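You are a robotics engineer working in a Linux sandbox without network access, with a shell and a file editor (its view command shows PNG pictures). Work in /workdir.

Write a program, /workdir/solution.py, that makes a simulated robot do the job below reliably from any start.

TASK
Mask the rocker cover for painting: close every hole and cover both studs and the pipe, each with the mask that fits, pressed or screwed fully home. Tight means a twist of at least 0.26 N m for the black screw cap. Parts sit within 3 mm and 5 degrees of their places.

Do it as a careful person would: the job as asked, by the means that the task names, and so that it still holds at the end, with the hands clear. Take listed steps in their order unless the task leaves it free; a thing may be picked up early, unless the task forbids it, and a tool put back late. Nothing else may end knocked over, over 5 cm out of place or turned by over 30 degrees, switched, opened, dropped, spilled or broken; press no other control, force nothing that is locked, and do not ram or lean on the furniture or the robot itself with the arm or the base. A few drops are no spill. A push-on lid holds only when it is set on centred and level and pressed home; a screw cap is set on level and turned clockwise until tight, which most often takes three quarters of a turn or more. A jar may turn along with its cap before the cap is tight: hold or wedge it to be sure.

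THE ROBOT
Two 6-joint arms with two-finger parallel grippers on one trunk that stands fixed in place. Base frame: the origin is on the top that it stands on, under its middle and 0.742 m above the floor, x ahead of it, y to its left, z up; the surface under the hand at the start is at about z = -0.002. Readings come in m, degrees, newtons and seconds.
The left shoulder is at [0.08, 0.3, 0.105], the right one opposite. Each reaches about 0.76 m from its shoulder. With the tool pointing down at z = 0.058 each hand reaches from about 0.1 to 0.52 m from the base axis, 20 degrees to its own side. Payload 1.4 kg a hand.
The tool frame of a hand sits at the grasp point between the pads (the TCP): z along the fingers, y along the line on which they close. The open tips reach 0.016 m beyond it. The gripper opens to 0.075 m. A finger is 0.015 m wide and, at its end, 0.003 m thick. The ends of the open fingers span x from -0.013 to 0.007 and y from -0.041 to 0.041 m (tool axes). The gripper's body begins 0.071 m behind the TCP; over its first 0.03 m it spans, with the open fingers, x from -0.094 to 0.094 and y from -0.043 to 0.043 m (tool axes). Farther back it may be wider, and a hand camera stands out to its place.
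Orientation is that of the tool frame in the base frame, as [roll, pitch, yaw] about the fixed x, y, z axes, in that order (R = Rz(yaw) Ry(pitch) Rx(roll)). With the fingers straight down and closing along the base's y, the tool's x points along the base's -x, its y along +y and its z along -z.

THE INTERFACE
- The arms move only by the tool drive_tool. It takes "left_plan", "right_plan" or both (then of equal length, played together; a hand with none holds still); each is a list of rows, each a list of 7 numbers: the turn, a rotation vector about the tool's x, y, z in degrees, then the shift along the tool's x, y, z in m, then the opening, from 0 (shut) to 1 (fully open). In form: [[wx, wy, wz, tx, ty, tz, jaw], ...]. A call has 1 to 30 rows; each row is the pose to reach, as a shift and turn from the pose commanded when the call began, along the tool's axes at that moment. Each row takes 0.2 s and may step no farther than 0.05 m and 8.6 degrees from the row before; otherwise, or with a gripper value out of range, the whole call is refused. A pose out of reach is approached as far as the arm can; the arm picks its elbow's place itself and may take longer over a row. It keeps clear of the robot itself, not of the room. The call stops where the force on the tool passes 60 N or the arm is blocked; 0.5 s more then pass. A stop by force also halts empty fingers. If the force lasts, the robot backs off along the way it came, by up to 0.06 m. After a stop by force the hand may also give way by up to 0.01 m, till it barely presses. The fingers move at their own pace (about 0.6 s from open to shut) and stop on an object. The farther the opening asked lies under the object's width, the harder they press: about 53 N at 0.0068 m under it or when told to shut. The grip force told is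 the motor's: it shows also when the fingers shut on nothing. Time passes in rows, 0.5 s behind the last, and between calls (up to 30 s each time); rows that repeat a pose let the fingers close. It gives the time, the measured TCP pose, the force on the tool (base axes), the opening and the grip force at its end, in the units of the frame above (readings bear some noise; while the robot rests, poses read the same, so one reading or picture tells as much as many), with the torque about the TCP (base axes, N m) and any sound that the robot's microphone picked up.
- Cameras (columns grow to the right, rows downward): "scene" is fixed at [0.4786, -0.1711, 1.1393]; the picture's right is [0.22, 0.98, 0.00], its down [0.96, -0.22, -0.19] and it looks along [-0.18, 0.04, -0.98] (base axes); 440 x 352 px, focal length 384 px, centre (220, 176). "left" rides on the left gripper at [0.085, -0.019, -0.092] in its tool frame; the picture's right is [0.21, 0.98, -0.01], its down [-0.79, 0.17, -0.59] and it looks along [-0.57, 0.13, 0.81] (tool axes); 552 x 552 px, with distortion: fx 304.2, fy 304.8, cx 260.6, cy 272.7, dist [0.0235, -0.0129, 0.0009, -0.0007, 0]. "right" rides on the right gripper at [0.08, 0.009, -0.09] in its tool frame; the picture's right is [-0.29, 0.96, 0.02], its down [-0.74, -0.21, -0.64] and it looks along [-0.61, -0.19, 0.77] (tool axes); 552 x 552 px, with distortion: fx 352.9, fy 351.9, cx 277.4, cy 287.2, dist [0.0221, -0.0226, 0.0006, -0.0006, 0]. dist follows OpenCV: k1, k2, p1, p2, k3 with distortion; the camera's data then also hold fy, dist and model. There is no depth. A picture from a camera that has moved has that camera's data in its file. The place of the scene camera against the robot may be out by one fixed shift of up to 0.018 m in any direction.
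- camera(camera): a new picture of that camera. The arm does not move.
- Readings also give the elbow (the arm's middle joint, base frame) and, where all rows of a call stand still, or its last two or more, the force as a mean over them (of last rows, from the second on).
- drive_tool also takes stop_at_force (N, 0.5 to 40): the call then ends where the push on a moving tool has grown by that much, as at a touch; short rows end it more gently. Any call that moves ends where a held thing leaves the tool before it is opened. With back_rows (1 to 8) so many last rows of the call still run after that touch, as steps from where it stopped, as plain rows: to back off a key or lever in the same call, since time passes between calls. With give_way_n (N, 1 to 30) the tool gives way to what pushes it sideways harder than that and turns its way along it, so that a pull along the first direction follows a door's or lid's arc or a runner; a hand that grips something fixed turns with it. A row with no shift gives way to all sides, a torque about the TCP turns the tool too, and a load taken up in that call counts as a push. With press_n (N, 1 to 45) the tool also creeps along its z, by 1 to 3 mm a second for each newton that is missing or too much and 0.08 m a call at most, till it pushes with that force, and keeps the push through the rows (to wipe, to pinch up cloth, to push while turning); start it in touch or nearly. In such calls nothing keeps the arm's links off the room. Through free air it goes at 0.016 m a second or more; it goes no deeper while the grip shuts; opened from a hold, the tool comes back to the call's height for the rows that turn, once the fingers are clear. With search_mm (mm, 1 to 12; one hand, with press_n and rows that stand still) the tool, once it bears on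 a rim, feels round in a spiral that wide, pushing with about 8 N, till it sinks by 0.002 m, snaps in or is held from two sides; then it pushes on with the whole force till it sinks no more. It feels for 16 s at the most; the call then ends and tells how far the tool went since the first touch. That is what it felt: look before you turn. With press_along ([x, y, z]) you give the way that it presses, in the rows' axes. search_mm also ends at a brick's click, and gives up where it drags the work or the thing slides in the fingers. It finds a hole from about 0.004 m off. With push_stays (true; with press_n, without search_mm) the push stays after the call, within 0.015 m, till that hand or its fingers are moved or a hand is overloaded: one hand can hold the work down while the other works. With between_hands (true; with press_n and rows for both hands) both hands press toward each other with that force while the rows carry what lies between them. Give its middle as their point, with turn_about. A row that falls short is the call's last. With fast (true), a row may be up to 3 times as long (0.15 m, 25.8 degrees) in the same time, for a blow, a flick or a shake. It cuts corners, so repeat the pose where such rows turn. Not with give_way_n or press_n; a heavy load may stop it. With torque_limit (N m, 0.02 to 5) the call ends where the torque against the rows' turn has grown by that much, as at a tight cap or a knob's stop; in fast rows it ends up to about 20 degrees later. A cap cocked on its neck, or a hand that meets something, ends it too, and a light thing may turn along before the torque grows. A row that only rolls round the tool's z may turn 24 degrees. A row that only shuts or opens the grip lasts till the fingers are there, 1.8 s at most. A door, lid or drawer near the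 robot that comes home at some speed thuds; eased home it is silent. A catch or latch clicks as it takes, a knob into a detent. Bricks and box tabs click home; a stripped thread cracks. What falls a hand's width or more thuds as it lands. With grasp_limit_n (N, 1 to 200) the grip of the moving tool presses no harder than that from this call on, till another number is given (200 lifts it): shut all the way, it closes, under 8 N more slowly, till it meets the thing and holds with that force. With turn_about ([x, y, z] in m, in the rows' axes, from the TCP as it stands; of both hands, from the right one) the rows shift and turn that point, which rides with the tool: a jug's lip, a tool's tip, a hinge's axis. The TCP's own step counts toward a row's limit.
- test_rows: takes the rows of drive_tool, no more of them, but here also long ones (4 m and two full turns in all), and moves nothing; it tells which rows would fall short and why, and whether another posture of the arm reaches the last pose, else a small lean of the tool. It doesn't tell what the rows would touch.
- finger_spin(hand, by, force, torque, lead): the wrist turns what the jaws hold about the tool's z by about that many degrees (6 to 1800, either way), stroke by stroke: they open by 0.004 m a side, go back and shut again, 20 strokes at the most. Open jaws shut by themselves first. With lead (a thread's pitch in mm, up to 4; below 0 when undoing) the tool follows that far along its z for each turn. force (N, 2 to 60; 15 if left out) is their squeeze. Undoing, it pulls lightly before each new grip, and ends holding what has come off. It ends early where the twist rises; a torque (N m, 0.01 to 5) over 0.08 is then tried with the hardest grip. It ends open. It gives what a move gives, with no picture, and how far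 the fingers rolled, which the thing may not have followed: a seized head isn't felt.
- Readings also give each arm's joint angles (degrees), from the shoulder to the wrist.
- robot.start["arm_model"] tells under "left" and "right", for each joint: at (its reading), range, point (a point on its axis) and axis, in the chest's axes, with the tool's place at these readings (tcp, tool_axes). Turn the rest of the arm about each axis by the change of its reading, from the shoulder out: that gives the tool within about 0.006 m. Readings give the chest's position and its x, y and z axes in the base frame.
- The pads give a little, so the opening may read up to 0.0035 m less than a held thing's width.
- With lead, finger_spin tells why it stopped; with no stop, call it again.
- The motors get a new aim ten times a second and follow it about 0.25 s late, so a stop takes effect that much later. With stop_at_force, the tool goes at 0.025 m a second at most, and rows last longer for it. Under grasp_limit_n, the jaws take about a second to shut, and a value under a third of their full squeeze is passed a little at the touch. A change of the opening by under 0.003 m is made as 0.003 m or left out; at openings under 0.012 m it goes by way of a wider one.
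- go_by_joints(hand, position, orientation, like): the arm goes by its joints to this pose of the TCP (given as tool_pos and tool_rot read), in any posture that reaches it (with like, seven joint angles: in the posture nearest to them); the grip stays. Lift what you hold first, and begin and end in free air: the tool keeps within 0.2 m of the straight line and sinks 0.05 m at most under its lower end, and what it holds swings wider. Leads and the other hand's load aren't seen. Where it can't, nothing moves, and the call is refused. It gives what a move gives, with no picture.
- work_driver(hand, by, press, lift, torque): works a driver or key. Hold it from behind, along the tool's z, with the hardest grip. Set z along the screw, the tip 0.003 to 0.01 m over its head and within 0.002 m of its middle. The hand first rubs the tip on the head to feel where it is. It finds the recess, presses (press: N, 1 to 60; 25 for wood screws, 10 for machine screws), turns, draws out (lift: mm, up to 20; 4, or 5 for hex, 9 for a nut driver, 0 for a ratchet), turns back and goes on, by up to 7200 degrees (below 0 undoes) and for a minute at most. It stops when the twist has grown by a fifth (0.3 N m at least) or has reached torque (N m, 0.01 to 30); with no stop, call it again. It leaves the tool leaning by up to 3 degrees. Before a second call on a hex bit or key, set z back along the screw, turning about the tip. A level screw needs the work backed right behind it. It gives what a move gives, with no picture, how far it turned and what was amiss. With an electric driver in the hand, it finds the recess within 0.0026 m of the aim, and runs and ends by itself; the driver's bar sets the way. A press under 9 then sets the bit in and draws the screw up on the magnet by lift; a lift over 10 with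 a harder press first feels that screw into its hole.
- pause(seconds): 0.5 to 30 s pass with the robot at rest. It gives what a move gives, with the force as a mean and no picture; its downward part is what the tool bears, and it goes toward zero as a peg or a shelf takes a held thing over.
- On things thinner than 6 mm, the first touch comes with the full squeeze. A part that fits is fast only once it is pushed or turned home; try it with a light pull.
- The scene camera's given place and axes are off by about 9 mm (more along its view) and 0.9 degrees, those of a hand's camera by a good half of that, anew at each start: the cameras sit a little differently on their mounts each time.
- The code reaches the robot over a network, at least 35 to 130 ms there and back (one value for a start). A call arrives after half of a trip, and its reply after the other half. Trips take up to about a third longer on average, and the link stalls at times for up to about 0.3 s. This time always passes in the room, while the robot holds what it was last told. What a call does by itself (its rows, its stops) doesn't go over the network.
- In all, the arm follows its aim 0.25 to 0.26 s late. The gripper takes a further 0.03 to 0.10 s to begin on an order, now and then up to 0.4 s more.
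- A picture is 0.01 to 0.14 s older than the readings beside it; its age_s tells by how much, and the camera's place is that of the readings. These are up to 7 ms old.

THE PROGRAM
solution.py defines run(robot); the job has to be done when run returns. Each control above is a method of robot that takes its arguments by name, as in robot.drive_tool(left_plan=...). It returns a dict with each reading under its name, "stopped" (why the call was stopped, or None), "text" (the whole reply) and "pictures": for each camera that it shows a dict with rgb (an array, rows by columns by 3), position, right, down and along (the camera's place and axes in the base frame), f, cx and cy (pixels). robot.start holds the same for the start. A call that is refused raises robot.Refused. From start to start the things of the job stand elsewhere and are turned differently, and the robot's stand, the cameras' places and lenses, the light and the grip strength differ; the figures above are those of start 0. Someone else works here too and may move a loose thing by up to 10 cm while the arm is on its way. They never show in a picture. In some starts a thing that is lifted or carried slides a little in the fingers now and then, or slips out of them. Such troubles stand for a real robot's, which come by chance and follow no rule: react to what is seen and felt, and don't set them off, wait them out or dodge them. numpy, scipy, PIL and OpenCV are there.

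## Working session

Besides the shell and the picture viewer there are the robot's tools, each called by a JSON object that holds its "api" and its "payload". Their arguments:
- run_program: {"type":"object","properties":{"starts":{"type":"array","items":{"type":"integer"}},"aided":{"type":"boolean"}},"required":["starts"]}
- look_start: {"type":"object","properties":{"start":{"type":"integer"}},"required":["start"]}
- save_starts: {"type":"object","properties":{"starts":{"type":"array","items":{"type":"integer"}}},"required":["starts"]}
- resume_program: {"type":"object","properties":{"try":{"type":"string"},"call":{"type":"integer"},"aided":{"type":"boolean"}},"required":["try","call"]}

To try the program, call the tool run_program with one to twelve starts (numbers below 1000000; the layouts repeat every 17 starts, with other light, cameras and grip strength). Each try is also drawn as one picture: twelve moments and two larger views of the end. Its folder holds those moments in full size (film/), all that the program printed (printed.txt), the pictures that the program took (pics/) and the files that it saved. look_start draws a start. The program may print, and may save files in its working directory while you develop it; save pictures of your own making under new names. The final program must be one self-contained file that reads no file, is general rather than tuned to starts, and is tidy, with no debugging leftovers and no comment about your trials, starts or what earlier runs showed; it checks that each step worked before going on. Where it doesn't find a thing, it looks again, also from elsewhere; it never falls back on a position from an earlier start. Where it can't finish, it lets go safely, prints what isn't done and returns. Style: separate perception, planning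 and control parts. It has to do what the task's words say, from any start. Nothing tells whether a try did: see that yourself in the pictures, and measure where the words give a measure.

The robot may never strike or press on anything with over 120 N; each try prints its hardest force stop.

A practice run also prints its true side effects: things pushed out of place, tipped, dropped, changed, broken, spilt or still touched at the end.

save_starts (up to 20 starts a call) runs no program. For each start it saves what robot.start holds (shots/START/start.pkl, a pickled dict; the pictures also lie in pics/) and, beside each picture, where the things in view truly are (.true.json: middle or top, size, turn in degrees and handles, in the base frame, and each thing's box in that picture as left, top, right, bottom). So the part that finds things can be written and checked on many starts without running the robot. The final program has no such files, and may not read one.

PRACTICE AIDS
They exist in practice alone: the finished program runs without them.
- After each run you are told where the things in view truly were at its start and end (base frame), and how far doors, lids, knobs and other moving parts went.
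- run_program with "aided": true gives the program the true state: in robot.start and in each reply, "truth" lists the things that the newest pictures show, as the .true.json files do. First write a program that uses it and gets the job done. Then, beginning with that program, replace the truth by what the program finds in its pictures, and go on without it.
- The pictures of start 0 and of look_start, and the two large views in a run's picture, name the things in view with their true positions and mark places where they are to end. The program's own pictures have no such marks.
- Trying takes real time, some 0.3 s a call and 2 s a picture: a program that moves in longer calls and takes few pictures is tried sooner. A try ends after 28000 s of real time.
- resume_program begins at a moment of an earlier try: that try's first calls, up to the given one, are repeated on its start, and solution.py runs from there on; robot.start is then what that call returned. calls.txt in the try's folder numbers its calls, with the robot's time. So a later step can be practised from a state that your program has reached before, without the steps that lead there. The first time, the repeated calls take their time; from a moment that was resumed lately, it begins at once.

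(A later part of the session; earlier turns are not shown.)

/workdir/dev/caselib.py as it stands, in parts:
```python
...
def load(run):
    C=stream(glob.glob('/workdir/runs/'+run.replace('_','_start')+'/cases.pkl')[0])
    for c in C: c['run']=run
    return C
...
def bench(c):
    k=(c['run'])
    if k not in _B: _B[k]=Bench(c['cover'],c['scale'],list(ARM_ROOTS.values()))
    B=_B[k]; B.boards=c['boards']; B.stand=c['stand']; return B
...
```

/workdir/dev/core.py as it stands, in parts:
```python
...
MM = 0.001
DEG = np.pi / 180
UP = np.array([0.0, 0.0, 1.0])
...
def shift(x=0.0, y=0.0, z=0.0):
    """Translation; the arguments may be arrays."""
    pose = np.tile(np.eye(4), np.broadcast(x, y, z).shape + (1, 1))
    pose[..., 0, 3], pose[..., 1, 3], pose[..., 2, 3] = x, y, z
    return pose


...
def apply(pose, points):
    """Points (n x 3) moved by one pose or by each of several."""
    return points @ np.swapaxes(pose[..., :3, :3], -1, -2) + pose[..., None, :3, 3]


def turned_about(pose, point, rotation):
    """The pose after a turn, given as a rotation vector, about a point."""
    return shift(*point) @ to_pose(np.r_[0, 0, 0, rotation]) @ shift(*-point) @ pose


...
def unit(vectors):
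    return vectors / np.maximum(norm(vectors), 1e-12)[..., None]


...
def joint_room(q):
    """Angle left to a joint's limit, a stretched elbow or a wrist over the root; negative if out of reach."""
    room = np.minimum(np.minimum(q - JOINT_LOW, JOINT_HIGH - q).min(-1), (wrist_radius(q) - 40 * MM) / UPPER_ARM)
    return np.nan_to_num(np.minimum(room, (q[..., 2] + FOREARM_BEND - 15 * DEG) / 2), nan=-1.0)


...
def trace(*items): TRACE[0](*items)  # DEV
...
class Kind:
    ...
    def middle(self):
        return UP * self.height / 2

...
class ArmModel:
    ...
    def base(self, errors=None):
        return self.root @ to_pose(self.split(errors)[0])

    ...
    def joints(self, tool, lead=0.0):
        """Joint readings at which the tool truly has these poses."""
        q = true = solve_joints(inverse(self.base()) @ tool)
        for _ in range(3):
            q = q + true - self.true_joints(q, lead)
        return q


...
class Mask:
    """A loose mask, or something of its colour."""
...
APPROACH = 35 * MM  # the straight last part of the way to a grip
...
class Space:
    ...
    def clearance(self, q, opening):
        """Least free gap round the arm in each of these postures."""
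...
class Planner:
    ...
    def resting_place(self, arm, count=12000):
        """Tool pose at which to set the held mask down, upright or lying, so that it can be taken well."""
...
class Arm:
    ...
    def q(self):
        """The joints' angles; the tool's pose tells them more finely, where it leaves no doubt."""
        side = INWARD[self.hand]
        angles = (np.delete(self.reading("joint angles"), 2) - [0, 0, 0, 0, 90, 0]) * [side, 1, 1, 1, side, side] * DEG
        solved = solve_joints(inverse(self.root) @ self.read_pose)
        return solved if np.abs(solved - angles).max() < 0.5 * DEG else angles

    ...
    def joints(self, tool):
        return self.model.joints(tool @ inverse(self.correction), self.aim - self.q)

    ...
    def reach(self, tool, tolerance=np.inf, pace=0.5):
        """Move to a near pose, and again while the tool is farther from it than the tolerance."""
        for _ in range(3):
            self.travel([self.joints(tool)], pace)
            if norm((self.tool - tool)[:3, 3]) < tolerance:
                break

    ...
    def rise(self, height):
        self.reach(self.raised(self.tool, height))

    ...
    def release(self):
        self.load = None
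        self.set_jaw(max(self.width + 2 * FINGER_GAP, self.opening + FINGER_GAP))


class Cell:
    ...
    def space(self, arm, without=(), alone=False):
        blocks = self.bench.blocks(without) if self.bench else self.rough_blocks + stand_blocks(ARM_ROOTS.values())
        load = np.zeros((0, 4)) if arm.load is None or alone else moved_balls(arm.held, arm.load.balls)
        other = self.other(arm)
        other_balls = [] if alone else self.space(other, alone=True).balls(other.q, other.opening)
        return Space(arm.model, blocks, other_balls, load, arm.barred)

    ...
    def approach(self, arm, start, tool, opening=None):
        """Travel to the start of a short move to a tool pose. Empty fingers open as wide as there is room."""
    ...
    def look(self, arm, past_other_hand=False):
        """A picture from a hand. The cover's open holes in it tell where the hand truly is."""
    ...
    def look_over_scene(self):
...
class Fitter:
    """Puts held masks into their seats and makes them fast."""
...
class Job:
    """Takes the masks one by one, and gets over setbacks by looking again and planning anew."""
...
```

```bash
cd /workdir && cat src/50_task.py src/30_planning.py; cat dev/wrap.py
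```

```text
class Cell:
    """Both arms and the cameras: moves clear of what is known, and looks that add to it."""

    def __init__(self, robot):
        self.robot, self.random = robot, np.random.default_rng(0)
        readings = dict(robot.start)
        self.arms = [Arm(robot, readings, hand) for hand in HANDS]
        for arm in self.arms:
            arm.team = self.arms
        self.calibration = self.bench = self.scene_pose = None
        self.rough_blocks = [block(shift(0.33), 0.14, 0.48, 0.08), block(shift(0.3), 0.45, 0.85, 0.05)]
        self.greys = {}

    def other(self, arm):
        return self.arms[arm is self.arms[0]]

    # Moving

    def space(self, arm, without=(), alone=False):
        blocks = self.bench.blocks(without) if self.bench else self.rough_blocks + stand_blocks(ARM_ROOTS.values())
        load = np.zeros((0, 4)) if arm.load is None or alone else moved_balls(arm.held, arm.load.balls)
        other = self.other(arm)
        other_balls = [] if alone else self.space(other, alone=True).balls(other.q, other.opening)
        return Space(arm.model, blocks, other_balls, load, arm.barred)

    def go(self, arm, q, *onward):
        """Travel to a posture from which the arm can go onward; the other arm makes way if it must."""
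        opening, other = max(arm.jaw, arm.opening), self.other(arm)
        space = self.space(arm)
        swept = space.balls(np.linspace(arm.q, q, 12)[3:], opening)
        if other.load is None and ball_gaps(swept, space.other).min() < 80 * MM:
            self.park(other)
        self.travel(arm, q, *onward)

    def travel(self, arm, q, *onward):
        """An arm that has once met something on its way goes slowly from then on."""
        arm.correction = np.eye(4)
        routes = self.space(arm).routes(arm.q, q, max(arm.jaw, arm.opening), self.random)
        route = next((route for route in itertools.islice(routes, 8) if arm.can_travel(route, onward)), None)
        if route is None:
            arm.barred.append(q)
            raise Barred("no free way")
        try:
            arm.travel(route, arm.pace)
        except Stopped as stop:
            if "force" in str(stop):
                arm.pace = 0.3
            if "held thing" not in str(stop):
                arm.barred.append(q)
            raise

    def approach(self, arm, start, tool, opening=None):
        """Travel to the start of a short move to a tool pose. Empty fingers open as wide as there is room."""
        space, q = self.space(arm), arm.model.joints(np.array([start, tool]))

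        def has_room(width):
            return space.clearance(q[:1], width) > 5 * MM and not space.guard_cost(q, width).any()

        if not np.isfinite(q).all():
            raise Setback("out of reach")
        if opening is not None:
            arm.jaw = max([opening, *filter(has_room, (40 * MM, 55 * MM))])
            if not has_room(arm.opening):
                arm.set_jaw(arm.jaw)
        self.go(arm, *q)

    def park(self, arm, outward=20):
        q = np.array([-outward * INWARD[arm.hand], -20, 88, 70, 0, 0]) * DEG
        if np.abs(q - arm.q).max() > 5 * DEG:
            self.travel(arm, q)

    def park_both(self, outward):
        for arm in self.arms:
            with contextlib.suppress(Setback):
                self.park(arm, outward)

    def go_viewing(self, point, distances, elevations, without=()):
        """Send the handier arm to the nearest posture that shows a point; returns that arm."""
        arms = sorted(self.arms, key=lambda arm: abs(norm((point - arm.model.base()[:3, 3])[:2]) - 0.27))
        for stretch, arm in itertools.product((0.0, 0.1, 0.3), arms):
            space = self.space(arm, without, alone=True)
            q = viewpoints(space, point, FULL_OPENING, self.random, np.add(distances, [0, stretch]),
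                           np.minimum(np.add(elevations, [-40 * stretch, 100 * stretch]), 88))
            eyes = (arm.model.tool(q) @ arm.model.mount())[:, :3, 3]
            cost = np.abs(q - arm.q) @ [1, 1, 1, 0.5, 0.5, 0.5] + 10 * norm(eyes - point)
            cost += space.bar_cost(q) + space.guard_cost(q, FULL_OPENING) + reading_doubt(q) / (1.5 * MM)
            cost += np.where(self.space(arm, alone=True).clearance(q, FULL_OPENING) > 15 * MM, 0, np.inf)
            if np.isfinite(cost).any():
                arm.jaw = FULL_OPENING
                self.go(arm, q[cost.argmin()])
                return arm
        raise Setback("no place to look from")

    def get_clear(self, arm):
        """Draw a hand back from whatever it is near."""
        if arm.load is None and arm.is_gripping:
            arm.release()
        space = self.space(arm)
        if ball_gaps(space.balls(arm.q, arm.opening), space.other) < 15 * MM:
            arm.reach(arm.tool @ shift(z=-25 * MM))
        elif space.clearance(arm.q[None], arm.opening) < 8 * MM:
            arm.rise(APPROACH)

    # Looking

    def hide_arm(self, view, arm, border):
        solids = [apply(arm.tool, solid) for solid in gripper_solids(arm.opening)]
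        if norm(view.eye - (arm.tool @ arm.model.mount())[:3, 3]) > 0.03:
            ball = lathe((550, -850), (1000, 0), (550, 850), count=8)
            behind_hand = self.space(arm, alone=True).balls(arm.q, arm.opening)[-15:]
            solids += [centre[:3] + ball * centre[3] for centre in behind_hand]
        view.hide([solid for solid in solids if (apply(inverse(view.pose), solid)[:, 2] > 0.01).all()], border)

    def sight_cover(self, view, rims):
        """Lines of sight to the cover's holes in a view whose pose is only roughly known."""
        for pose, pairing in match_pattern(view, rims, COVER_HOLES * self.calibration.scale, 12 * MM, 0.25):
            misfit = to_twist(inverse(self.calibration.cover) @ pose)
            if np.sum(pairing >= 0) >= 3 and norm(misfit[:2]) < 0.1 and abs(misfit[5]) < 15 * DEG:
                spread = pose_spread(20, 4 if view.eye[2] < 0.6 else 0.9)
                sights = sight_holes(view, rims, self.calibration.holes, pairing, spread)
                return sights if np.isfinite(sights[:, 0]).sum() >= 4 else None
        return None

    def take_in(self, camera, view, rims):
        grey = self.bench.cover_grey(view)
        if grey is not None:
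            self.greys.setdefault(camera, []).append(grey[:2])
            view.grey[2] = grey[2]
        view.grey[:2] = np.median(self.greys.get(camera, [view.grey[:2]]), 0)
        if all(arm.load is None for arm in self.arms):
            self.bench.note_boards(view, rims)
            self.bench.note_masks(view)
        return view

    def look(self, arm, past_other_hand=False):
        """A picture from a hand. The cover's open holes in it tell where the hand truly is."""
        view, calibration, doubt = View(arm.picture()), self.calibration, reading_doubt(arm.q)
        view.pose, view.doubt = arm.tool @ arm.model.mount(), view.doubt + doubt
        for each in [arm] if past_other_hand else self.arms:
            self.hide_arm(view, each, 3)
        rims, holes = find_rims(view), calibration.holes
        if len(rims):
            centres, suits = rims_on_levels(view, rims, holes)
            misses = np.where(suits, norm(centres - holes[:, :3]), np.inf)
            pairing = np.where(misses.min(0) < 7 * MM + doubt, misses.argmin(0), -1)
            sights = sight_holes(view, rims, holes, pairing, pose_spread(1.2 + doubt / (2 * MM), 0.25))
            if np.isfinite(sights).any():
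                if doubt < 1 * MM:
                    calibration.add_view(arm.hand, arm.q, arm.aim - arm.q, view, sights)
                    calibration.fit_arm(arm.hand)
                tool = view.pose @ inverse(arm.model.mount())
                arm.correction = inverse(arm.model.tool(arm.q, arm.aim - arm.q)) @ tool
                view.slack = 0.3 * MM
        return self.take_in(arm.hand, view, rims)

    def scene_view(self):
        return View(self.robot.camera(camera="scene")["pictures"]["scene"])

    def look_over_scene(self):
        view = self.scene_view()
        if self.scene_pose is None and self.sight_cover(view, find_rims(view)) is not None:
            self.scene_pose = view.pose
        view.pose, view.doubt = (view.pose, 35 * MM) if self.scene_pose is None else (self.scene_pose, 6 * MM)
        for arm in self.arms:
            self.hide_arm(view, arm, 3)
        return self.take_in("scene", view, find_rims(view))

    def look_from_above(self, outward):
        self.park_both(outward)
        self.look_over_scene()

    def look_around(self, point):
        self.look(self.go_viewing(point + (self.bench.floor_under(point, 0.04) + 0.04) * UP, (0.27, 0.33), (60, 88)))

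    def look_at_boards(self):
        """The boards stand beyond the cover's ends."""
        for side in (-1, 1):
            point = self.bench.on_cover(340 * side)[:3, 3]
            places = [pose[:3, 3] for pose, _ in self.bench.boards if norm(pose[:3, 3] - point) < 0.25]
            self.look_around((places + [point])[0])

    def searches(self):
        """Looks, as a method and its argument, that go over the whole bench."""
        spots = np.array(list(itertools.product((0.05, 0.25, 0.47), np.linspace(-0.6, 0.6, 7), [0.0])))
        spots = spots[block_distances(self.bench.stand[2:], spots)[0].min(1) > 0.03]
        spots = spots[np.argsort(norm(spots - self.bench.cover[:3, 3]))]
        for outward in (80, 20, 130):
            yield self.look_from_above, outward
        for spot in spots:
            yield self.look_around, spot

    # Getting to know the place

    def find_cover(self):
        def views():
            for outward in (80, 20, 130):
                self.park_both(outward)
                yield self.scene_view()
            for y in (-0.1, 0.1, -0.25, 0.25, 0.0, -0.18, 0.18, -0.35, 0.35):
                with contextlib.suppress(Setback):
                    yield View(self.go_viewing(np.array([0.33, y, 0.1]), (0.27, 0.35), (50, 85)).picture())

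        for view in views():
            for pose, pairing in match_pattern(view, find_rims(view), COVER_HOLES, 9 * MM, 0.2)[:1]:
                if np.sum(pairing >= 0) >= 5 and pairing[4:8].max() >= 0:
                    return pose
        raise Setback("the rocker cover is not to be seen")

    def tour(self, arm):
        """Look at the cover from many postures; returns those that showed it, with their views."""
        calibration, views, taken = self.calibration, [], []
        middle = calibration.cover[:3, 3] + [0, -0.02 * INWARD[arm.hand], 0.09]
        arm.jaw = FULL_OPENING
        for count in (11, 5, 5, 5):
            if len(taken) >= 9:
                break
            postures = viewpoints(self.space(arm), middle, arm.jaw, self.random, (0.17, 0.3), (35, 85), 35 * MM)
            for q in varied_tour(postures[reading_doubt(postures) == 0], arm.q, count):
                with contextlib.suppress(Setback):
                    self.go(arm, q)
                views.append(View(arm.picture()))
                sights = self.sight_cover(views[-1], find_rims(views[-1]))
                if sights is not None:
                    calibration.add_view(arm.hand, arm.q, arm.aim - arm.q, views[-1], sights)
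                    taken.append((arm.q, views[-1]))
        if views:
            calibration.add_fingertips(arm.hand, views, arm.opening)
        self.park_both(80)
        return taken

    def calibrate(self):
        """Learn the arms' errors and the size of the things, and note what the views show."""
        cover = self.find_cover()
        self.rough_blocks[0] = block(cover, 0.21, 0.1, 0.08)
        self.calibration = Calibration({arm.hand: arm.model for arm in self.arms}, cover, 1.0)
        taken = [(arm, q, view) for arm in self.arms for q, view in self.tour(arm)]
        self.calibration.fit_all()
        self.bench = Bench(cover, self.calibration.scale, [arm.model.base() for arm in self.arms])
        self.look_over_scene()
        for arm, q, view in taken:
            view.pose = arm.model.tool(q) @ arm.model.mount()
            view.hide([apply(arm.model.tool(q), solid) for solid in gripper_solids(arm.opening)], 6)
            self.hide_arm(view, self.other(arm), 3)
            self.take_in(arm.hand, view, find_rims(view))


# ======================================================================================
# Planning
# ======================================================================================

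ROUTE_MARGIN = 22 * MM
JOINT_MARGIN = 2.5 * DEG
FINGER_GAP = 7 * MM  # between each open finger and a mask
COLLAR_GAP = 4 * MM  # between the fingertips and a mask's collar
APPROACH = 35 * MM  # the straight last part of the way to a grip
HOVER = 14 * MM  # between a mask and its seat before it is lowered
PRESS_FORCE = 48.0
SIDEWAYS = 52 * DEG  # a mask that is held more aslant than this can't be seated
PITCHES = np.arange(-40, 141, 10) * DEG
YAWS = np.arange(0, 360, 10) * DEG


class Setback(Exception):
    """A step could not be planned or did not work."""


class Barred(Setback):
    """There is no way to a posture; a new plan will avoid it."""


def link_balls(model, q):
    """Balls that fill upper arm and forearm."""
    frames = link_frames(model.true_joints(q))
    spans = (0.13, UPPER_ARM), (0.05, FOREARM)
    links = [np.array([(0, 0, z, 45 * MM) for z in np.linspace(*span, 5)]) for span in spans]
    return np.concatenate([moved_balls(model.base() @ frame, link) for frame, link in zip(frames, links)], -2)


@dataclass
class Space:
    """The room as one arm meets it: blocks, the other arm's and its load's balls, barred postures."""
    model: ArmModel
    blocks: list
    other: np.ndarray
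    load: np.ndarray
    barred: list

    def bar_cost(self, q):
        distances = (norm((q - each) * [1, 1, 1, 1, 1, 0.5]) for each in self.barred)
        return sum((8 * np.exp(-(distance / (16 * DEG)) ** 2) for distance in distances), 0 * q[..., 0])

    def hand(self, opening):
        return np.vstack([hand_balls(opening, self.model.mount()[:3, 3]), self.load])

    def balls(self, q, opening):
        return np.concatenate([moved_balls(self.model.tool(q), self.hand(opening)), link_balls(self.model, q)], -2)

    def clearance(self, q, opening):
        """Least free gap round the arm in each of these postures."""
        if not len(q):
            return np.zeros(0)
        balls = self.balls(q, opening)
        gaps = (free_distance(self.blocks, balls) - balls[..., 3]).min(-1)
        gaps = np.minimum(gaps, ball_gaps(balls[:, :-10], balls[:, -10:-5]))
        return np.minimum(gaps, ball_gaps(balls, self.other)) if len(self.other) else gaps

    def guard_gap(self, q, opening):
        """How far the hand stays outside the guarded zones."""
        balls = moved_balls(self.model.root @ forward(q), self.hand(opening))
        return (corner_distance(*block_distances(GUARDED, balls)).min(-1) - balls[..., 3]).min(-1)

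    def guard_cost(self, q, opening):
        return 16 * ramp(-self.guard_gap(q, opening), 0.0, 30 * MM) if len(q) else np.zeros(0)

    def routes(self, start, goal, opening, random):
        """Series of postures that lead from start to goal through free air, best first."""
        def gaps(q):
            return np.minimum(self.clearance(q, opening), self.guard_gap(q, opening))

        ends = gaps(np.array([start, goal])) - 2 * MM
        innermost = min(wrist_radius(start), wrist_radius(goal), 80 * MM) - 20 * MM

        def shortfall(postures):
            legs = zip(postures, postures[1:])
            path = np.vstack([np.linspace(a, b, 2 + int(np.abs(b - a).max() / (2.5 * DEG))) for a, b in legs])
            run = np.r_[0, np.cumsum(norm(np.diff(forward(path)[:, :3, 3], axis=0)))]
            wanted = np.minimum(np.minimum(ends[0] + 0.15 * run, ends[1] + 0.15 * (run[-1] - run)), ROUTE_MARGIN)
            return (wanted - gaps(path)).max() if wrist_radius(path).min() > innermost else np.inf

        def detours():
            yield []
            for lift, shares in itertools.product((5, 10, 18, 30, 45), ((0.5,), (0.2, 0.8), (0.0, 1.0))):
                upward = np.array([0, -0.7, -0.7, 0, 0, 0]) * lift * DEG
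                yield [start + (goal - start) * share + upward for share in shares]
            for _ in range(60):
                yield [end + random.normal([0, -15, -15, 0, 0, 0], 20) * DEG for end in (start, goal)]

        narrow = []
        for detour in detours():
            detour = [np.clip(q, np.maximum(JOINT_LOW, [-3, -3, 0.55, -3, -3, -3]), JOINT_HIGH) for q in detour]
            lack = shortfall([start, *detour, goal])
            if lack <= 0:
                yield [*detour, goal]
            elif lack < ROUTE_MARGIN / 2:
                narrow.append((lack, [*detour, goal]))
        yield from (route for _, route in sorted(narrow, key=lambda entry: entry[0]))


def viewpoints(space, target, opening, random, distances, elevations, margin=25 * MM, count=1500):
    """Postures from which the hand's camera sees a point, clear of the fingers."""
    elevation, azimuth = random.uniform(*elevations, count) * DEG, random.uniform(0, 2 * np.pi, count)
    cameras = (shift(*target) @ turn("z", azimuth) @ turn("y", np.pi / 2 + elevation)
               @ shift(z=-random.uniform(*distances, count)) @ turn("z", random.uniform(0, 2 * np.pi, count))
               @ turn("y", random.uniform(-12, 12, count) * DEG) @ turn("x", -random.uniform(20, 27, count) * DEG))
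    q = space.model.joints(cameras @ inverse(space.model.mount()))
    others = np.array(space.blocks)[corner_distance(*block_distances(space.blocks, target)) > 0]
    q = q[(joint_room(q) > JOINT_MARGIN) & in_sight(others, cameras[:, :3, 3], target, 8 * MM)][:250]
    return q[space.clearance(q, opening) > margin]


def varied_tour(postures, start, count):
    """Some of the postures, as unlike each other as can be, in a short order."""
    chosen = []
    for _ in range(min(count, len(postures))):
        differences = (postures[:, None] - np.array(chosen or [postures.mean(0)])) * [2, 1, 1, 1, 1, 0.6]
        chosen.append(postures[norm(differences).min(1).argmax()])
    tour = [start]
    while chosen:
        tour.append(chosen.pop(norm(np.array(chosen) - tour[-1]).argmin()))
    return tour[1:]


# the job with tracing, and a verdict from the truth
import sys; sys.path.insert(0,'/workdir/dev')
from lab import *
import core,cases,shutil
def world(R,B):
    t0=R.fixed['rocker cover']; return B.cover@inverse(shift(*t0['centre'][:2],R.fixed['mask board']['foot_top_z'][0])@turn('z',t0['yaw']*DEG))
def run(robot):
    shutil.copy('/workdir/dev/core.py','core_used.py')
    R=Log(robot); T=Tracer(R); cases.record(R,T); S={}
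    init=core.Cell.__init__
    def init2(C,*a): init(C,*a); S['C']=T.cell=C
    core.Cell.__init__=init2
    core.print=lambda *a:trace('PRINT',*a) if a[0].startswith(('Not done','All','The')) else 0
    R.cap=2200
    import exp; exp.setup(R)
    try: core.run(R)
    except End: trace('CAPPED')
    except Exception: trace('CRASH',traceback.format_exc()[-1200:])
    try:
        R.cap=1e9; C=S['C']; B=C.bench; seen=[]; t=T.now()
        if R.truth:
            R.camera(camera='scene'); seen+=R.truth
            for x in (-90,90):
                with contextlib.suppress(core.Setback): C.look_around(B.on_cover(x)[:3,3]); seen+=R.truth
            W=world(R,B); out=[]; bad=0
            for seat in B.seats:
                mid=apply(seat.home,seat.kind.middle[None])[0]
                d,tilt=min([(apply(W,np.array([t['centre']]))[0]-mid,t['tilt']) for t in seen if t['name']==seat.kind.name],key=lambda e:norm(e[0]),default=(np.ones(3),0))
                ok=norm(d[:2])<.004 and abs(d[2])<.0022 and tilt<5; bad+=not ok
                out.append(seat.kind.name[:3]+(f'{d[2]/MM:+.1f}' if norm(d)<.03 else '-')+(f'/{tilt:.0f}' if tilt>2 and norm(d)<.03 else '')+'!'*(not ok)+'?'*(not seat.is_fast))
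            trace('VERDICT',bad,f't={t:.0f}',' '.join(out))
            for arm in C.arms: C.park(arm,80)
    except Exception: trace('CRASH2',traceback.format_exc()[-600:])
    T.close()
```

```bash
cd /workdir && ls shots | tr '\n' ' ' && cat dev/sum.sh dev/tr.sh && sed -n 1,192p src/10_models.py
```

```text
0 1 10 11 12 13 14 15 16 17 18 19 2 20 21 22 23 24 25 26 27 28 29 3 30 31 32 33 34 35 36 37 38 39 4 40 41 42 43 44 45 46 47 48 49 5 50 51 52 53 54 55 56 57 58 59 6 60 61 62 63 64 65 66 67 68 69 7 70 71 72 73 74 75 76 77 78 79 8 9 # sum.sh RUN : verdict and setbacks of each try
for d in $(ls -dv /workdir/runs/$1_start*); do echo "== ${d##*start} $(grep -h VERDICT $d/trace.txt | cut -d' ' -f4-) $(grep -h '] sounds' $d/trace.txt | sed 's/.*sounds//; s/real.*//' | cut -c1-120)"
awk '/ next /{k=$4} /SETBACK|CRASH|CAPPED|set down/{ if($0!~/no free way/){ s=$0; sub(/SETBACK /,"",s); sub(/ t[0-9]+\]/,"]",s); sub(/ \[.[a-z_0-9]*.(,.*)?\]$/,"",s); gsub(/ (screw cap|bung|sensor mask|pipe cap|stud cap)/,"",s); sub(/there is no such mask where it seemed to be/,"absent",s); printf "%s; ", substr(s,1,70); n++; if(n>='${2:-12}') exit } } END{if(n)print ""}' $d/trace.txt; done
#!/bin/sh
# tr.sh RUN first last [width]
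awk -F'[][ ]' -v a=$2 -v b=$3 '$2>=a && $2<=b' /workdir/runs/$(echo $1 | sed 's/_/_start/')/trace.txt | sed 's/; the commanded pose is now the measured one//; s/\.0\([] ]\)/\1/g' | cut -c1-${4:-150}
# ======================================================================================
# Models of the things and of the robot (figures in millimetres at nominal size)
# ======================================================================================

def lathe(*rings, x=0.0, count=24):
    """Corners of a convex round solid, from (radius, height) pairs."""
    return MM * np.vstack([np.c_[circle(r, count) + [x, 0], np.full(count, z)] for r, z in rings])


def bar(length, width, low, high, bevel):
    """Corners of a block with bevelled edges."""
    x, y = length / 2, width / 2
    corners = [(x - bevel, y - bevel, high)]
    corners += [(x - a, y - b, z) for z in (low, high - bevel) for a, b in ((bevel, 0), (0, bevel))]
    return MM * np.vstack([np.array(corners) * [a, b, 1] for a in (-1, 1) for b in (-1, 1)])


# Dark openings as x, y, height above the bench and radius.
COVER_HOLES = MM * np.array(
    [(x, 0, 56, 11.7) for x in (-120, -40, 40, 120)]
    + [(-80, 39, 65, 13.7), (70, 40, 53.3, 8.8), (94, 40, 53.3, 2.7), (150, 40, 77, 4.8)]
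    + [(x, y, 53, 3.9) for x in (-140, 140) for y in (-81, 81)])
BOARD_HOLES = MM * np.array([(-48, 57, 22, 11.7), (8, 57, 22, 11.7), (-48, 0, 22, 3.9), (-4, 0, 22, 3.9),
                             (-11, -54, 22, 13.7), (-27, -54, 22, 8.8)])
BRASS = ((150, 40, 66), (-214, 0, 9), (214, 0, 9))


# A mask is gripped across its top or its foot; just to move it, also by both ends or by its collar.
TOP, FOOT, ENDS, COLLAR = range(4)


@dataclass(frozen=True)
class Hold:
    """A place to grip a mask: its middle, and the width across it for each closing direction."""
    middle: np.ndarray
    widths: tuple
    part: int


@dataclass(frozen=True, eq=False)
class Kind:
    """A kind of mask. Its frame has the origin at the leading end and z toward the handle."""
    name: str
    colour: str
    plug: list
    head: list
    holds: tuple
    depth: float
    is_round: bool = True
    is_keyed: bool = False
    is_screwed: bool = False

    @property
    def solids(self):
        return self.plug + self.head

    @property
    def points(self):
        return np.vstack(self.solids)

    @property
    def height(self):
        return self.points[:, 2].max()

    @property
    def width(self):
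        return 2 * norm(self.points[:, :2]).max()

    @property
    def middle(self):
        return UP * self.height / 2

    @property
    def tip(self):
        """Middle of the end that meets the seat first."""
        return self.solids[0].mean(0) * [1, 1, 0]

    @property
    def radius(self):
        return norm(self.points - self.middle).max()

    @property
    def balls(self):
        return np.array([(*self.middle, self.radius)])

    @property
    def area(self):
        """Rough area of its outline from a slanting view."""
        slanted = apply(turn("x", 45 * DEG), self.points)[:, :2].astype(np.float32)
        return 0.9 * cv2.contourArea(cv2.convexHull(slanted))

    def scaled(self, scale):
        holds = tuple(Hold(hold.middle * scale, tuple((spin, width * scale) for spin, width in hold.widths),
                           hold.part) for hold in self.holds)
        plug, head = ([solid * scale for solid in solids] for solids in (self.plug, self.head))
        return replace(self, plug=plug, head=head, holds=holds, depth=self.depth * scale)


def round_hold(height, width, part, x=0.0):
    return Hold(MM * np.array([x, 0, height]), tuple((a * DEG, width * MM) for a in range(0, 360, 10)), part)


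def bar_hold(height, length, width):
    widths = tuple((a * DEG, (length if a % 180 else width) * MM) for a in range(0, 360, 90))
    return Hold(MM * height * UP, widths, TOP)


def sensor_plate(low, high):
    return np.vstack([lathe((radius, low), (radius, high), x=end * (26 - radius)) + [0, side * (14 - radius) * MM, 0]
                      for end, radius in ((-1, 7), (1, 12.4)) for side in (-1, 1)])


# The wide holes are closed first, so that nothing small can fall into them.
KINDS = (
    Kind("black screw cap", "black", depth=10 * MM, is_round=False, is_screwed=True,
         plug=[lathe((12.8, 0), (12.8, 10))],
         head=[lathe((20.5, 10), (20.5, 16)), bar(37, 11, 16, 31, 1.5)],
         holds=(bar_hold(24.5, 37, 11), round_hold(2, 26, FOOT))),
    Kind("blue bung", "blue", depth=16 * MM,
         plug=[lathe((9.3, 0), (11.4, 16))],
         head=[lathe((16, 16), (16, 19)), lathe((7.5, 19), (7.5, 34), (6.5, 35))],
         holds=(round_hold(27.5, 15, TOP), round_hold(7.5, 21, FOOT))),
    Kind("orange sensor mask", "warm", depth=13 * MM, is_round=False, is_keyed=True,
         plug=[lathe((7.5, 0), (8.3, 1.5), (8.3, 13), x=-10), lathe((2, 6), (2.3, 13), x=14, count=8)],
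         head=[sensor_plate(13, 17), bar(30, 12, 17, 32, 1.5)],
         holds=(bar_hold(25.5, 30, 12), round_hold(5, 16.6, FOOT, x=-10))),
    Kind("red pipe cap", "warm", depth=21 * MM,
         plug=[],
         head=[lathe((10.5, 0), (10.5, 25), (8.5, 27))],
         holds=(round_hold(19, 21, TOP), round_hold(5, 21, FOOT))),
    Kind("green stud cap", "green", depth=18 * MM,
         plug=[],
         head=[lathe((6.5, 0), (6.5, 20), (4.5, 22))],
         holds=(round_hold(16, 13, TOP), round_hold(3, 13, FOOT))),
    Kind("yellow bung", "yellow", depth=14 * MM,
         plug=[lathe((2.9, 0), (3.75, 6.5), (3.9, 14))],
         head=[lathe((8.5, 14), (8.5, 16.8)), lathe((6, 16.8), (6, 33))],
         holds=(round_hold(25.5, 12, TOP), round_hold(6, 7.5, FOOT))),
)

# For each of these kinds, the mouths of its seats on the cover.
SEATS = (
    [(-80, 39, 65)],
    [(x, 0, 56) for x in (-120, -40, 40, 120)],
    [(80, 40, 53.3)],
    [(150, 40, 77)],
    [(-80, -42, 73.5), (80, -42, 73.5)],
    [(x, y, 53) for x in (-140, 140) for y in (-81, 81)],
)

ARM_ROOTS = {"left": shift(0.06, 0.3, 0.105), "right": shift(0.06, -0.3, 0.105)}
INWARD = {"left": -1.0, "right": 1.0}
FINGER_APEX = MM * np.array([5.0, 1.6, 16.0])
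PAD_MIDDLE = MM * np.array([1.0, 0.0, 10.0])

# Sections of a finger: z, lowest x, highest x and thickness.
FINGER_SECTIONS = MM * np.array([(16, -3, 6, 3), (0, -19, 7, 6), (-22, -43, 7, 11), (-50, -90, 7, 27)])


def stand_blocks(bases):
    """The arms' base plates and feet, and the trunk between them."""
    trunk = np.mean([base[:3, 3] for base in bases], 0) - [0.065, 0, 0]
    return ([block(base, 0.04, 0.105, 0.02) for base in bases] + [column(base[:3, 3], 0.05, 0.11) for base in bases]
            + [column(trunk, 0.052, 0.07), column(trunk, 0.03, 1.0)])


# Roughly the zones from which the robot's own guard keeps the hands, as their joints read.
GUARDED = ([block(root, 0.045, 0.115, 0.06, 0.045) for root in ARM_ROOTS.values()]
           + [column(root[:3, 3], 0.06, 0.15) for root in ARM_ROOTS.values()] + [column((-0.005, 0), 0.052, 0.07)])


def gripper_solids(opening):
    """Convex solids of the fingers and the gripper's body in the tool frame."""
    rings = [np.array([(x, y, z) for x in (low, high) for y in (opening / 2, opening / 2 + thickness)])
             for z, low, high, thickness in FINGER_SECTIONS]
    body = MM * np.array(list(itertools.product((-94, 9), (-60, 60), (-85, -50))))
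    return [np.vstack(pair) * [1, side, 1] for pair in zip(rings, rings[1:]) for side in (-1, 1)] + [body]


def hand_balls(opening, eye):
    """Balls (x, y, z, radius) that fill the hand, in the tool frame; `eye` is its camera's place."""
    balls = []
    for z in MM * np.array([14.5, 10, 5, -1, -8, -16, -25, -35, -45]):
        low, high, thickness = (np.interp(-z, -FINGER_SECTIONS[:, 0], column) for column in FINGER_SECTIONS.T[1:])
        radius = thickness / 2
        for x in np.linspace(low + radius, high - radius, 2 if z > 0 else 3):
            balls += [(x, side * (opening / 2 + radius), z, radius) for side in (-1, 1)]
    balls += [MM * np.array([x, y, -68, 23]) for x in (-80, -44, -8) for y in (-32, 0, 32)]
    balls += list(MM * np.array([(-44, 0, -110, 38), (-44, 0, -160, 44), (10, 0, -100, 18), (45, 0, -100, 18)]))
    return np.array(balls + [(*(eye + [8 * MM, 0, -8 * MM]), 30 * MM)])
```

```bash
cd /workdir && cat > dev/exp.py <<'EOF'
# experiments by start number (only starts saved under shots/)
import pickle,numpy as np,core
from core import *
def number(R,among):
    for n in among:
        s=pickle.load(open(f'/workdir/shots/{n}/start.pkl','rb'))
        if np.allclose(s['pictures']['scene']['position'],R.start['pictures']['scene']['position'],atol=1e-4): return n
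def setup(R):
    if number(R,range(42,60)) is not None:
        core.trace('EXP lying caps'); S={}
        work=core.Job.work
        def work2(J):
            for s in J.bench.seats:
                if s.kind.plug: s.failures=99
            work(J)
        core.Job.work=work2
        insert=core.Fitter.insert
        def insert2(F,arm):
            k=arm.load; S[k.name]=S.get(k.name,0)+1
            if S[k.name] in (1,2,4,5):
                core.trace('EXP lay down',k.name)
                tool=F.planner.resting_place(arm)
                F.cell.approach(arm,shift(z=APPROACH)@tool,tool)
                p=apply(tool@arm.held,k.middle[None])[0]
                out=unit((p-arm.model.base()[:3,3])*[1,1,0]); axis=(tool@arm.held)[:3,2]
                best=None
                for a in (55,45,38):
                  for ax in (out,-out,np.cross(out,UP),-np.cross(out,UP)):
                    for h in (8,15,25):
                        g=shift(z=h*MM)@turned_about(tool,p,ax*a*DEG); q=arm.model.joints(g)
                        if best is None and joint_room(q)>2*DEG and F.cell.space(arm,alone=True).clearance(q[None],.04)>5*MM: best=g
                if best is not None:
                    arm.reach(shift(z=30*MM)@best); arm.reach(best)
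                F.cell.bench.masks.append(Mask(k,p,0.0,30*MM,0.0))
                arm.release(); arm.rise(APPROACH); F.cell.look(arm); F.cell.look_over_scene()
                return
            insert(F,arm)
        core.Fitter.insert=insert2
EOF
grep -n "def is_wanted" -A4 src/27_bench.py; grep -n "def open_seats" -A14 src/27_bench.py; sh dev/build.sh; cp dev/solution_dev.py solution.py
```

```text
16:    def is_wanted(self):
17-        """Whether it is empty and not given up."""
18-        return not self.is_taken and self.failures < 8
19-
20-    @property
94:    def open_seats(self, kind, without=()):
95-        """The empty seats of a kind on which no other mask lies."""
96-        strays = [mask for mask in self.masks
97-                  if mask.pose is not None and mask.oddness < LIKELY and mask not in without]
98-        return [seat for seat in self.seats if seat.kind is kind and seat.is_wanted
99-                and all(norm((mask.point - seat.point)[:2]) > 20 * MM for mask in strays)]
100-
101-    def unseat(self, seat):
102-        """From now on, count the mask in this seat as a loose one."""
103-        seat.is_taken = seat.is_fast = False
104-        mask = Mask(seat.kind, seat.head, apply(seat.seen, np.vstack(seat.kind.head))[:, 2].min(), 0.0, -0.5)
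105-        mask.set_pose(seat.seen)
106-        self.masks.append(mask)
107-
108-    def on_cover(self, x=0, y=0, z=0):
```

{"api": "run_program", "payload": {"starts": [42,44,45,46,113,130,147,125], "aided": true}}

```text
start 42: the program ran to its end; ended at 765 s after 523 calls; force stops 0; side effects: none; picture: runs/032_start42/film.png
truly, at the start (base frame, m): blue bung middle [0.039, -0.52, 0.016], turned 132.0 degrees; blue bung middle [0.049, -0.425, 0.016], turned 92.0 degrees; blue bung middle [0.219, 0.024, 0.016], turned -80.0 degrees; blue bung middle [0.099, -0.081, 0.016], turned -110.0 degrees; yellow bung middle [0.403, -0.413, 0.008], turned -2.0 degrees; yellow bung middle [0.181, -0.079, 0.008], turned 121.0 degrees; yellow bung middle [0.212, -0.606, 0.017], turned -71.0 degrees; yellow bung middle [0.452, -0.064, 0.008], turned -46.0 degrees; red pipe cap middle [0.395, 0.169, 0.034], turned -65.0 degrees; black screw cap middle [0.216, -0.721, 0.015], turned -47.0 degrees; orange sensor mask middle [0.101, 0.045, 0.013], turned 37.0 degrees; rocker cover middle [0.295, -0.25, 0.04], turned 81.0 degrees; mask board middle [0.377, 0.102, 0.01], turned 111.0 degrees; mask board middle [0.283, -0.613, 0.01], turned 42.0 degrees
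truly, at the end (base frame, m): blue bung middle [0.039, -0.52, 0.016], turned 132.0 degrees; blue bung middle [0.049, -0.425, 0.016], turned 92.0 degrees; blue bung middle [0.219, 0.024, 0.016], turned -80.0 degrees; blue bung middle [0.099, -0.081, 0.016], turned -110.0 degrees; yellow bung middle [0.403, -0.413, 0.008], turned -2.0 degrees; yellow bung middle [0.181, -0.079, 0.008], turned 121.0 degrees; yellow bung middle [0.212, -0.606, 0.017], turned -71.0 degrees; yellow bung middle [0.452, -0.064, 0.008], turned -46.0 degrees; green stud cap middle [0.348, -0.181, 0.064], turned 11.0 degrees; green stud cap middle [0.323, -0.332, 0.064], turned 144.0 degrees; red pipe cap middle [0.281, -0.102, 0.065], turned -59.0 degrees; black screw cap middle [0.216, -0.721, 0.015], turned -47.0 degrees; orange sensor mask middle [0.101, 0.045, 0.013], turned 37.0 degrees; mask board middle [0.283, -0.613, 0.01], turned 42.0 degrees; rocker cover middle [0.295, -0.25, 0.04], turned 80.0 degrees

start 44: the program ran to its end; ended at 745 s after 547 calls; force stops 0; side effects: none; picture: runs/032_start44/film.png
truly, at the start (base frame, m): blue bung middle [0.12, -0.161, 0.013], turned -81.0 degrees; blue bung middle [0.559, -0.514, 0.013], turned 17.0 degrees; blue bung middle [0.077, 0.058, 0.013], turned -18.0 degrees; blue bung middle [0.421, 0.164, 0.013], turned -153.0 degrees; yellow bung middle [0.469, -0.175, 0.004], turned 70.0 degrees; yellow bung middle [0.484, 0.213, 0.004], turned 21.0 degrees; yellow bung middle [0.354, -0.624, 0.004], turned 22.0 degrees; yellow bung middle [0.296, 0.312, 0.004], turned -109.0 degrees; green stud cap middle [0.311, -0.458, 0.03], turned 93.0 degrees; red pipe cap middle [0.372, -0.438, 0.032],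 turned 129.0 degrees; black screw cap middle [0.193, -0.457, 0.011], turned 64.0 degrees; orange sensor mask middle [0.48, 0.284, 0.01], turned 70.0 degrees; mask board middle [0.341, -0.499, 0.006], turned 100.0 degrees; mask board middle [0.266, 0.164, 0.006], turned 99.0 degrees; rocker cover middle [0.301, -0.156, 0.039], turned 97.0 degrees
truly, at the end (base frame, m): blue bung middle [0.12, -0.161, 0.013], turned -81.0 degrees; blue bung middle [0.559, -0.514, 0.013], turned 17.0 degrees; blue bung middle [0.077, 0.058, 0.013], turned -18.0 degrees; blue bung middle [0.421, 0.164, 0.013], turned -153.0 degrees; yellow bung middle [0.469, -0.175, 0.004], turned 70.0 degrees; yellow bung middle [0.484, 0.213, 0.004], turned 21.0 degrees; yellow bung middle [0.354, -0.624, 0.004], turned 22.0 degrees; yellow bung middle [0.296, 0.312, 0.004], turned -109.0 degrees; green stud cap middle [0.335, -0.067, 0.066], turned -165.0 degrees; red pipe cap middle [0.24, -0.004, 0.067], turned 51.0 degrees; black screw cap middle [0.193, -0.457, 0.011], turned 64.0 degrees; orange sensor mask middle [0.48, 0.284, 0.01], turned 70.0 degrees; mask board middle [0.341, -0.499, 0.006], turned 100.0 degrees

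start 45: the program ran to its end; ended at 1114 s after 844 calls; force stops 0; side effects: none; picture: runs/032_start45/film.png
truly, at the start (base frame, m): blue bung middle [0.501, -0.563, 0.01], turned 59.0 degrees; blue bung middle [0.205, -0.395, 0.01], turned 147.0 degrees; blue bung middle [0.094, -0.093, 0.01], turned 145.0 degrees; blue bung middle [0.386, 0.243, 0.01], turned -148.0 degrees; yellow bung middle [0.497, -0.404, 0.001], turned 65.0 degrees; yellow bung middle [0.084, 0.175, 0.001], turned 94.0 degrees; yellow bung middle [0.497, -0.26, 0.001], turned 72.0 degrees; green stud cap middle [0.286, -0.482, 0.024], turned 61.0 degrees; red pipe cap middle [0.355, 0.16, 0.027], turned 129.0 degrees; black screw cap middle [0.22, -0.631, 0.008], turned -87.0 degrees; orange sensor mask middle [0.484, 0.052, 0.007], turned -171.0 degrees; mask board middle [0.319, -0.528, 0.004], turned 100.0 degrees; mask board middle [0.308, 0.132, 0.004], turned 93.0 degrees; rocker cover middle [0.334, -0.195, 0.033], turned 94.0 degrees
truly, at the end (base frame, m): blue bung middle [0.501, -0.563, 0.01], turned 59.0 degrees; blue bung middle [0.205, -0.395, 0.01], turned 147.0 degrees; blue bung middle [0.094, -0.093, 0.01], turned 145.0 degrees; blue bung middle [0.386, 0.243, 0.01], turned -148.0 degrees; yellow bung middle [0.497, -0.404, 0.001], turned 65.0 degrees; yellow bung middle [0.084, 0.175, 0.001], turned 94.0 degrees; yellow bung middle [0.497, -0.26, 0.001], turned 72.0 degrees; green stud cap middle [0.378, -0.267, 0.056], turned -157.0 degrees; red pipe cap middle [0.287, -0.057, 0.058], turned -94.0 degrees; black screw cap middle [0.22, -0.631, 0.008], turned -87.0 degrees; orange sensor mask middle [0.484, 0.052, 0.007], turned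 -171.0 degrees; mask board middle [0.319, -0.528, 0.004], turned 100.0 degrees

start 46: the program ran to its end; ended at 743 s after 522 calls; force stops 0; side effects: none; picture: runs/032_start46/film.png
truly, at the start (base frame, m): blue bung middle [0.031, -0.543, 0.015], turned -88.0 degrees; blue bung middle [0.094, -0.478, 0.015], turned -45.0 degrees; blue bung middle [0.524, 0.176, 0.015], turned -62.0 degrees; blue bung middle [0.206, 0.172, 0.015], turned 35.0 degrees; yellow bung middle [-0.028, -0.538, 0.006], turned 175.0 degrees; yellow bung middle [0.309, -0.004, 0.005], turned 90.0 degrees; yellow bung middle [0.12, -0.664, 0.006], turned -107.0 degrees; yellow bung middle [0.143, -0.14, 0.006], turned 170.0 degrees; red pipe cap middle [0.407, 0.138, 0.034], turned 63.0 degrees; black screw cap middle [0.423, -0.356, 0.013], turned 33.0 degrees; orange sensor mask middle [0.523, 0.046, 0.012], turned 159.0 degrees; rocker cover middle [0.282, -0.25, 0.041], turned 82.0 degrees; mask board middle [0.342, 0.083, 0.008], turned 81.0 degrees; mask board middle [0.276, -0.619, 0.008], turned 74.0 degrees
truly, at the end (base frame, m): blue bung middle [0.031, -0.543, 0.015], turned -88.0 degrees; blue bung middle [0.094, -0.478, 0.015], turned -45.0 degrees; blue bung middle [0.524, 0.176, 0.015], turned -62.0 degrees; blue bung middle [0.206, 0.172, 0.015], turned 35.0 degrees; yellow bung middle [-0.028, -0.538, 0.006], turned 175.0 degrees; yellow bung middle [0.309, -0.004, 0.005], turned 90.0 degrees; yellow bung middle [0.12, -0.664, 0.006], turned -107.0 degrees; yellow bung middle [0.143, -0.14, 0.006], turned 170.0 degrees; green stud cap middle [0.338, -0.172, 0.068], turned 10.0 degrees; green stud cap middle [0.315, -0.341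, 0.068], turned 15.0 degrees; red pipe cap middle [0.262, -0.086, 0.07], turned -50.0 degrees; black screw cap middle [0.423, -0.356, 0.013], turned 33.0 degrees; orange sensor mask middle [0.523, 0.046, 0.012], turned 159.0 degrees; mask board middle [0.276, -0.619, 0.008], turned 74.0 degrees

start 113: the program ran to its end; ended at 1464 s after 1112 calls; force stops 0; side effects: none; picture: runs/032_start113/film.png
truly, at the start (base frame, m): blue bung middle [0.501, -0.563, 0.01], turned 59.0 degrees; blue bung middle [0.205, -0.395, 0.01], turned 147.0 degrees; blue bung middle [0.094, -0.093, 0.01], turned 145.0 degrees; blue bung middle [0.386, 0.243, 0.01], turned -148.0 degrees; yellow bung middle [0.497, -0.404, 0.001], turned 65.0 degrees; green stud cap middle [0.286, -0.482, 0.024], turned 61.0 degrees; red pipe cap middle [0.355, 0.16, 0.027], turned 129.0 degrees; black screw cap middle [0.22, -0.631, 0.008], turned -87.0 degrees; orange sensor mask middle [0.486, 0.05, 0.007], turned -174.0 degrees; mask board middle [0.319, -0.528, 0.004], turned 100.0 degrees; mask board middle [0.308, 0.132, 0.004], turned 93.0 degrees; rocker cover middle [0.334, -0.195, 0.033], turned 94.0 degrees
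truly, at the end (base frame, m): blue bung middle [0.337, -0.231, 0.047], turned 100.0 degrees; blue bung middle [0.342, -0.306, 0.047], turned 178.0 degrees; blue bung middle [0.327, -0.082, 0.047], turned 171.0 degrees; blue bung middle [0.332, -0.156, 0.047], turned 153.0 degrees; yellow bung middle [0.419, -0.32, 0.045], turned -80.0 degrees; red pipe cap middle [0.287, -0.056, 0.058], turned 101.0 degrees; black screw cap middle [0.303, -0.271, 0.059], turned 19.0 degrees; orange sensor mask middle [0.292, -0.122, 0.046], turned 94.0 degrees; mask board middle [0.319, -0.528, 0.004], turned 100.0 degrees

start 130: the program ran to its end; ended at 1056 s after 812 calls; force stops 0; side effects: none; picture: runs/032_start130/film.png
truly, at the start (base frame, m): blue bung middle [0.501, -0.563, 0.01], turned 59.0 degrees; blue bung middle [0.205, -0.395, 0.01], turned 147.0 degrees; blue bung middle [0.094, -0.093, 0.01], turned 145.0 degrees; blue bung middle [0.386, 0.243, 0.01], turned -148.0 degrees; yellow bung middle [0.497, -0.404, 0.001], turned 65.0 degrees; yellow bung middle [0.497, -0.26, 0.001], turned 71.0 degrees; green stud cap middle [0.286, -0.482, 0.024], turned 61.0 degrees; red pipe cap middle [0.355, 0.16, 0.027], turned 129.0 degrees; black screw cap middle [0.22, -0.631, 0.008], turned -87.0 degrees; orange sensor mask middle [0.486, 0.05, 0.007], turned -174.0 degrees; mask board middle [0.319, -0.528, 0.004], turned 100.0 degrees; mask board middle [0.308, 0.132, 0.004], turned 93.0 degrees; rocker cover middle [0.334, -0.195, 0.033], turned 94.0 degrees
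truly, at the end (base frame, m): blue bung middle [0.336, -0.232, 0.047], turned 107.0 degrees; blue bung middle [0.341, -0.307, 0.047], turned 175.0 degrees; blue bung middle [0.326, -0.082, 0.047], turned 165.0 degrees; blue bung middle [0.331, -0.157, 0.048], turned 148.0 degrees; yellow bung middle [0.401, -0.059, 0.045], turned 56.0 degrees; yellow bung middle [0.418, -0.321, 0.046], turned -99.0 degrees; yellow bung middle [0.249, -0.068, 0.045], turned 136.0 degrees; green stud cap middle [0.368, -0.117, 0.056], turned 29.0 degrees; red pipe cap middle [0.287, -0.056, 0.058], turned 98.0 degrees; black screw cap middle [0.302, -0.272, 0.059], turned 19.0 degrees; orange sensor mask middle [0.291, -0.122, 0.046], turned 93.0 degrees; mask board middle [0.318, -0.528, 0.004], turned 100.0 degrees

start 147: the program ran to its end; ended at 1754 s after 1270 calls; force stops 0; side effects: none; picture: runs/032_start147/film.png
truly, at the start (base frame, m): blue bung middle [0.501, -0.563, 0.01], turned 59.0 degrees; blue bung middle [0.205, -0.395, 0.01], turned 147.0 degrees; blue bung middle [0.094, -0.093, 0.01], turned 145.0 degrees; blue bung middle [0.386, 0.243, 0.01], turned -148.0 degrees; yellow bung middle [0.496, -0.402, 0.001], turned 65.0 degrees; yellow bung middle [0.085, 0.176, 0.001], turned 94.0 degrees; yellow bung middle [0.497, -0.259, 0.001], turned 63.0 degrees; yellow bung middle [0.142, -0.158, 0.001], turned -85.0 degrees; green stud cap middle [0.286, -0.482, 0.024], turned 61.0 degrees; red pipe cap middle [0.355, 0.16, 0.027], turned 129.0 degrees; black screw cap middle [0.22, -0.631, 0.008], turned -87.0 degrees; orange sensor mask middle [0.486, 0.05, 0.007], turned -174.0 degrees; mask board middle [0.319, -0.528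, 0.004], turned 100.0 degrees; mask board middle [0.308, 0.132, 0.004], turned 93.0 degrees; rocker cover middle [0.334, -0.195, 0.033], turned 94.0 degrees
truly, at the end (base frame, m): blue bung middle [0.342, -0.306, 0.047], turned 76.0 degrees; blue bung middle [0.337, -0.231, 0.047], turned -170.0 degrees; blue bung middle [0.111, -0.025, 0.01], turned 136.0 degrees; blue bung middle [0.173, 0.025, 0.01], turned 131.0 degrees; red pipe cap middle [0.287, -0.056, 0.058], turned 101.0 degrees; black screw cap middle [0.303, -0.271, 0.059], turned 20.0 degrees; orange sensor mask middle [0.292, -0.121, 0.046], turned 94.0 degrees; mask board middle [0.319, -0.528, 0.004], turned 100.0 degrees

start 125: the program ran to its end; ended at 1089 s after 798 calls; force stops 0; side effects: none; picture: runs/032_start125/film.png
truly, at the start (base frame, m): blue bung middle [0.099, -0.139, 0.012], turned -95.0 degrees; blue bung middle [0.122, -0.22, 0.012], turned -128.0 degrees; blue bung middle [0.147, 0.176, 0.012], turned -73.0 degrees; blue bung middle [0.472, 0.263, 0.012], turned -87.0 degrees; yellow bung middle [0.363, -0.431, 0.003], turned -135.0 degrees; yellow bung middle [0.208, -0.353, 0.003], turned -166.0 degrees; yellow bung middle [0.345, 0.256, 0.003], turned 39.0 degrees; green stud cap middle [0.324, -0.285, 0.027], turned -61.0 degrees; green stud cap middle [0.333, 0.374, 0.027], turned 145.0 degrees; red pipe cap middle [0.364, 0.401, 0.03], turned -25.0 degrees; black screw cap middle [0.45, -0.406, 0.01], turned 119.0 degrees; orange sensor mask middle [0.524, 0.175, 0.009], turned -129.0 degrees; mask board middle [0.329, 0.347, 0.006], turned 92.0 degrees; mask board middle [0.325, -0.348, 0.006], turned 95.0 degrees; rocker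 cover middle [0.32, -0.012, 0.036], turned 90.0 degrees
truly, at the end (base frame, m): blue bung middle [0.318, -0.13, 0.051], turned -127.0 degrees; blue bung middle [0.319, -0.051, 0.052], turned -164.0 degrees; blue bung middle [0.32, 0.027, 0.052], turned -48.0 degrees; blue bung middle [0.32, 0.106, 0.052], turned 147.0 degrees; yellow bung middle [0.241, 0.127, 0.05], turned 133.0 degrees; yellow bung middle [0.401, 0.125, 0.05], turned -48.0 degrees; green stud cap middle [0.36, -0.091, 0.061], turned -32.0 degrees; green stud cap middle [0.362, 0.066, 0.061], turned 96.0 degrees; red pipe cap middle [0.281, 0.136, 0.062], turned -72.0 degrees; black screw cap middle [0.28, -0.091, 0.064], turned -109.0 degrees; orange sensor mask middle [0.281, 0.067, 0.05], turned 90.0 degrees; mask board middle [0.329, 0.347, 0.006], turned 92.0 degrees; mask board middle [0.325, -0.347, 0.006], turned 95.0 degrees
```

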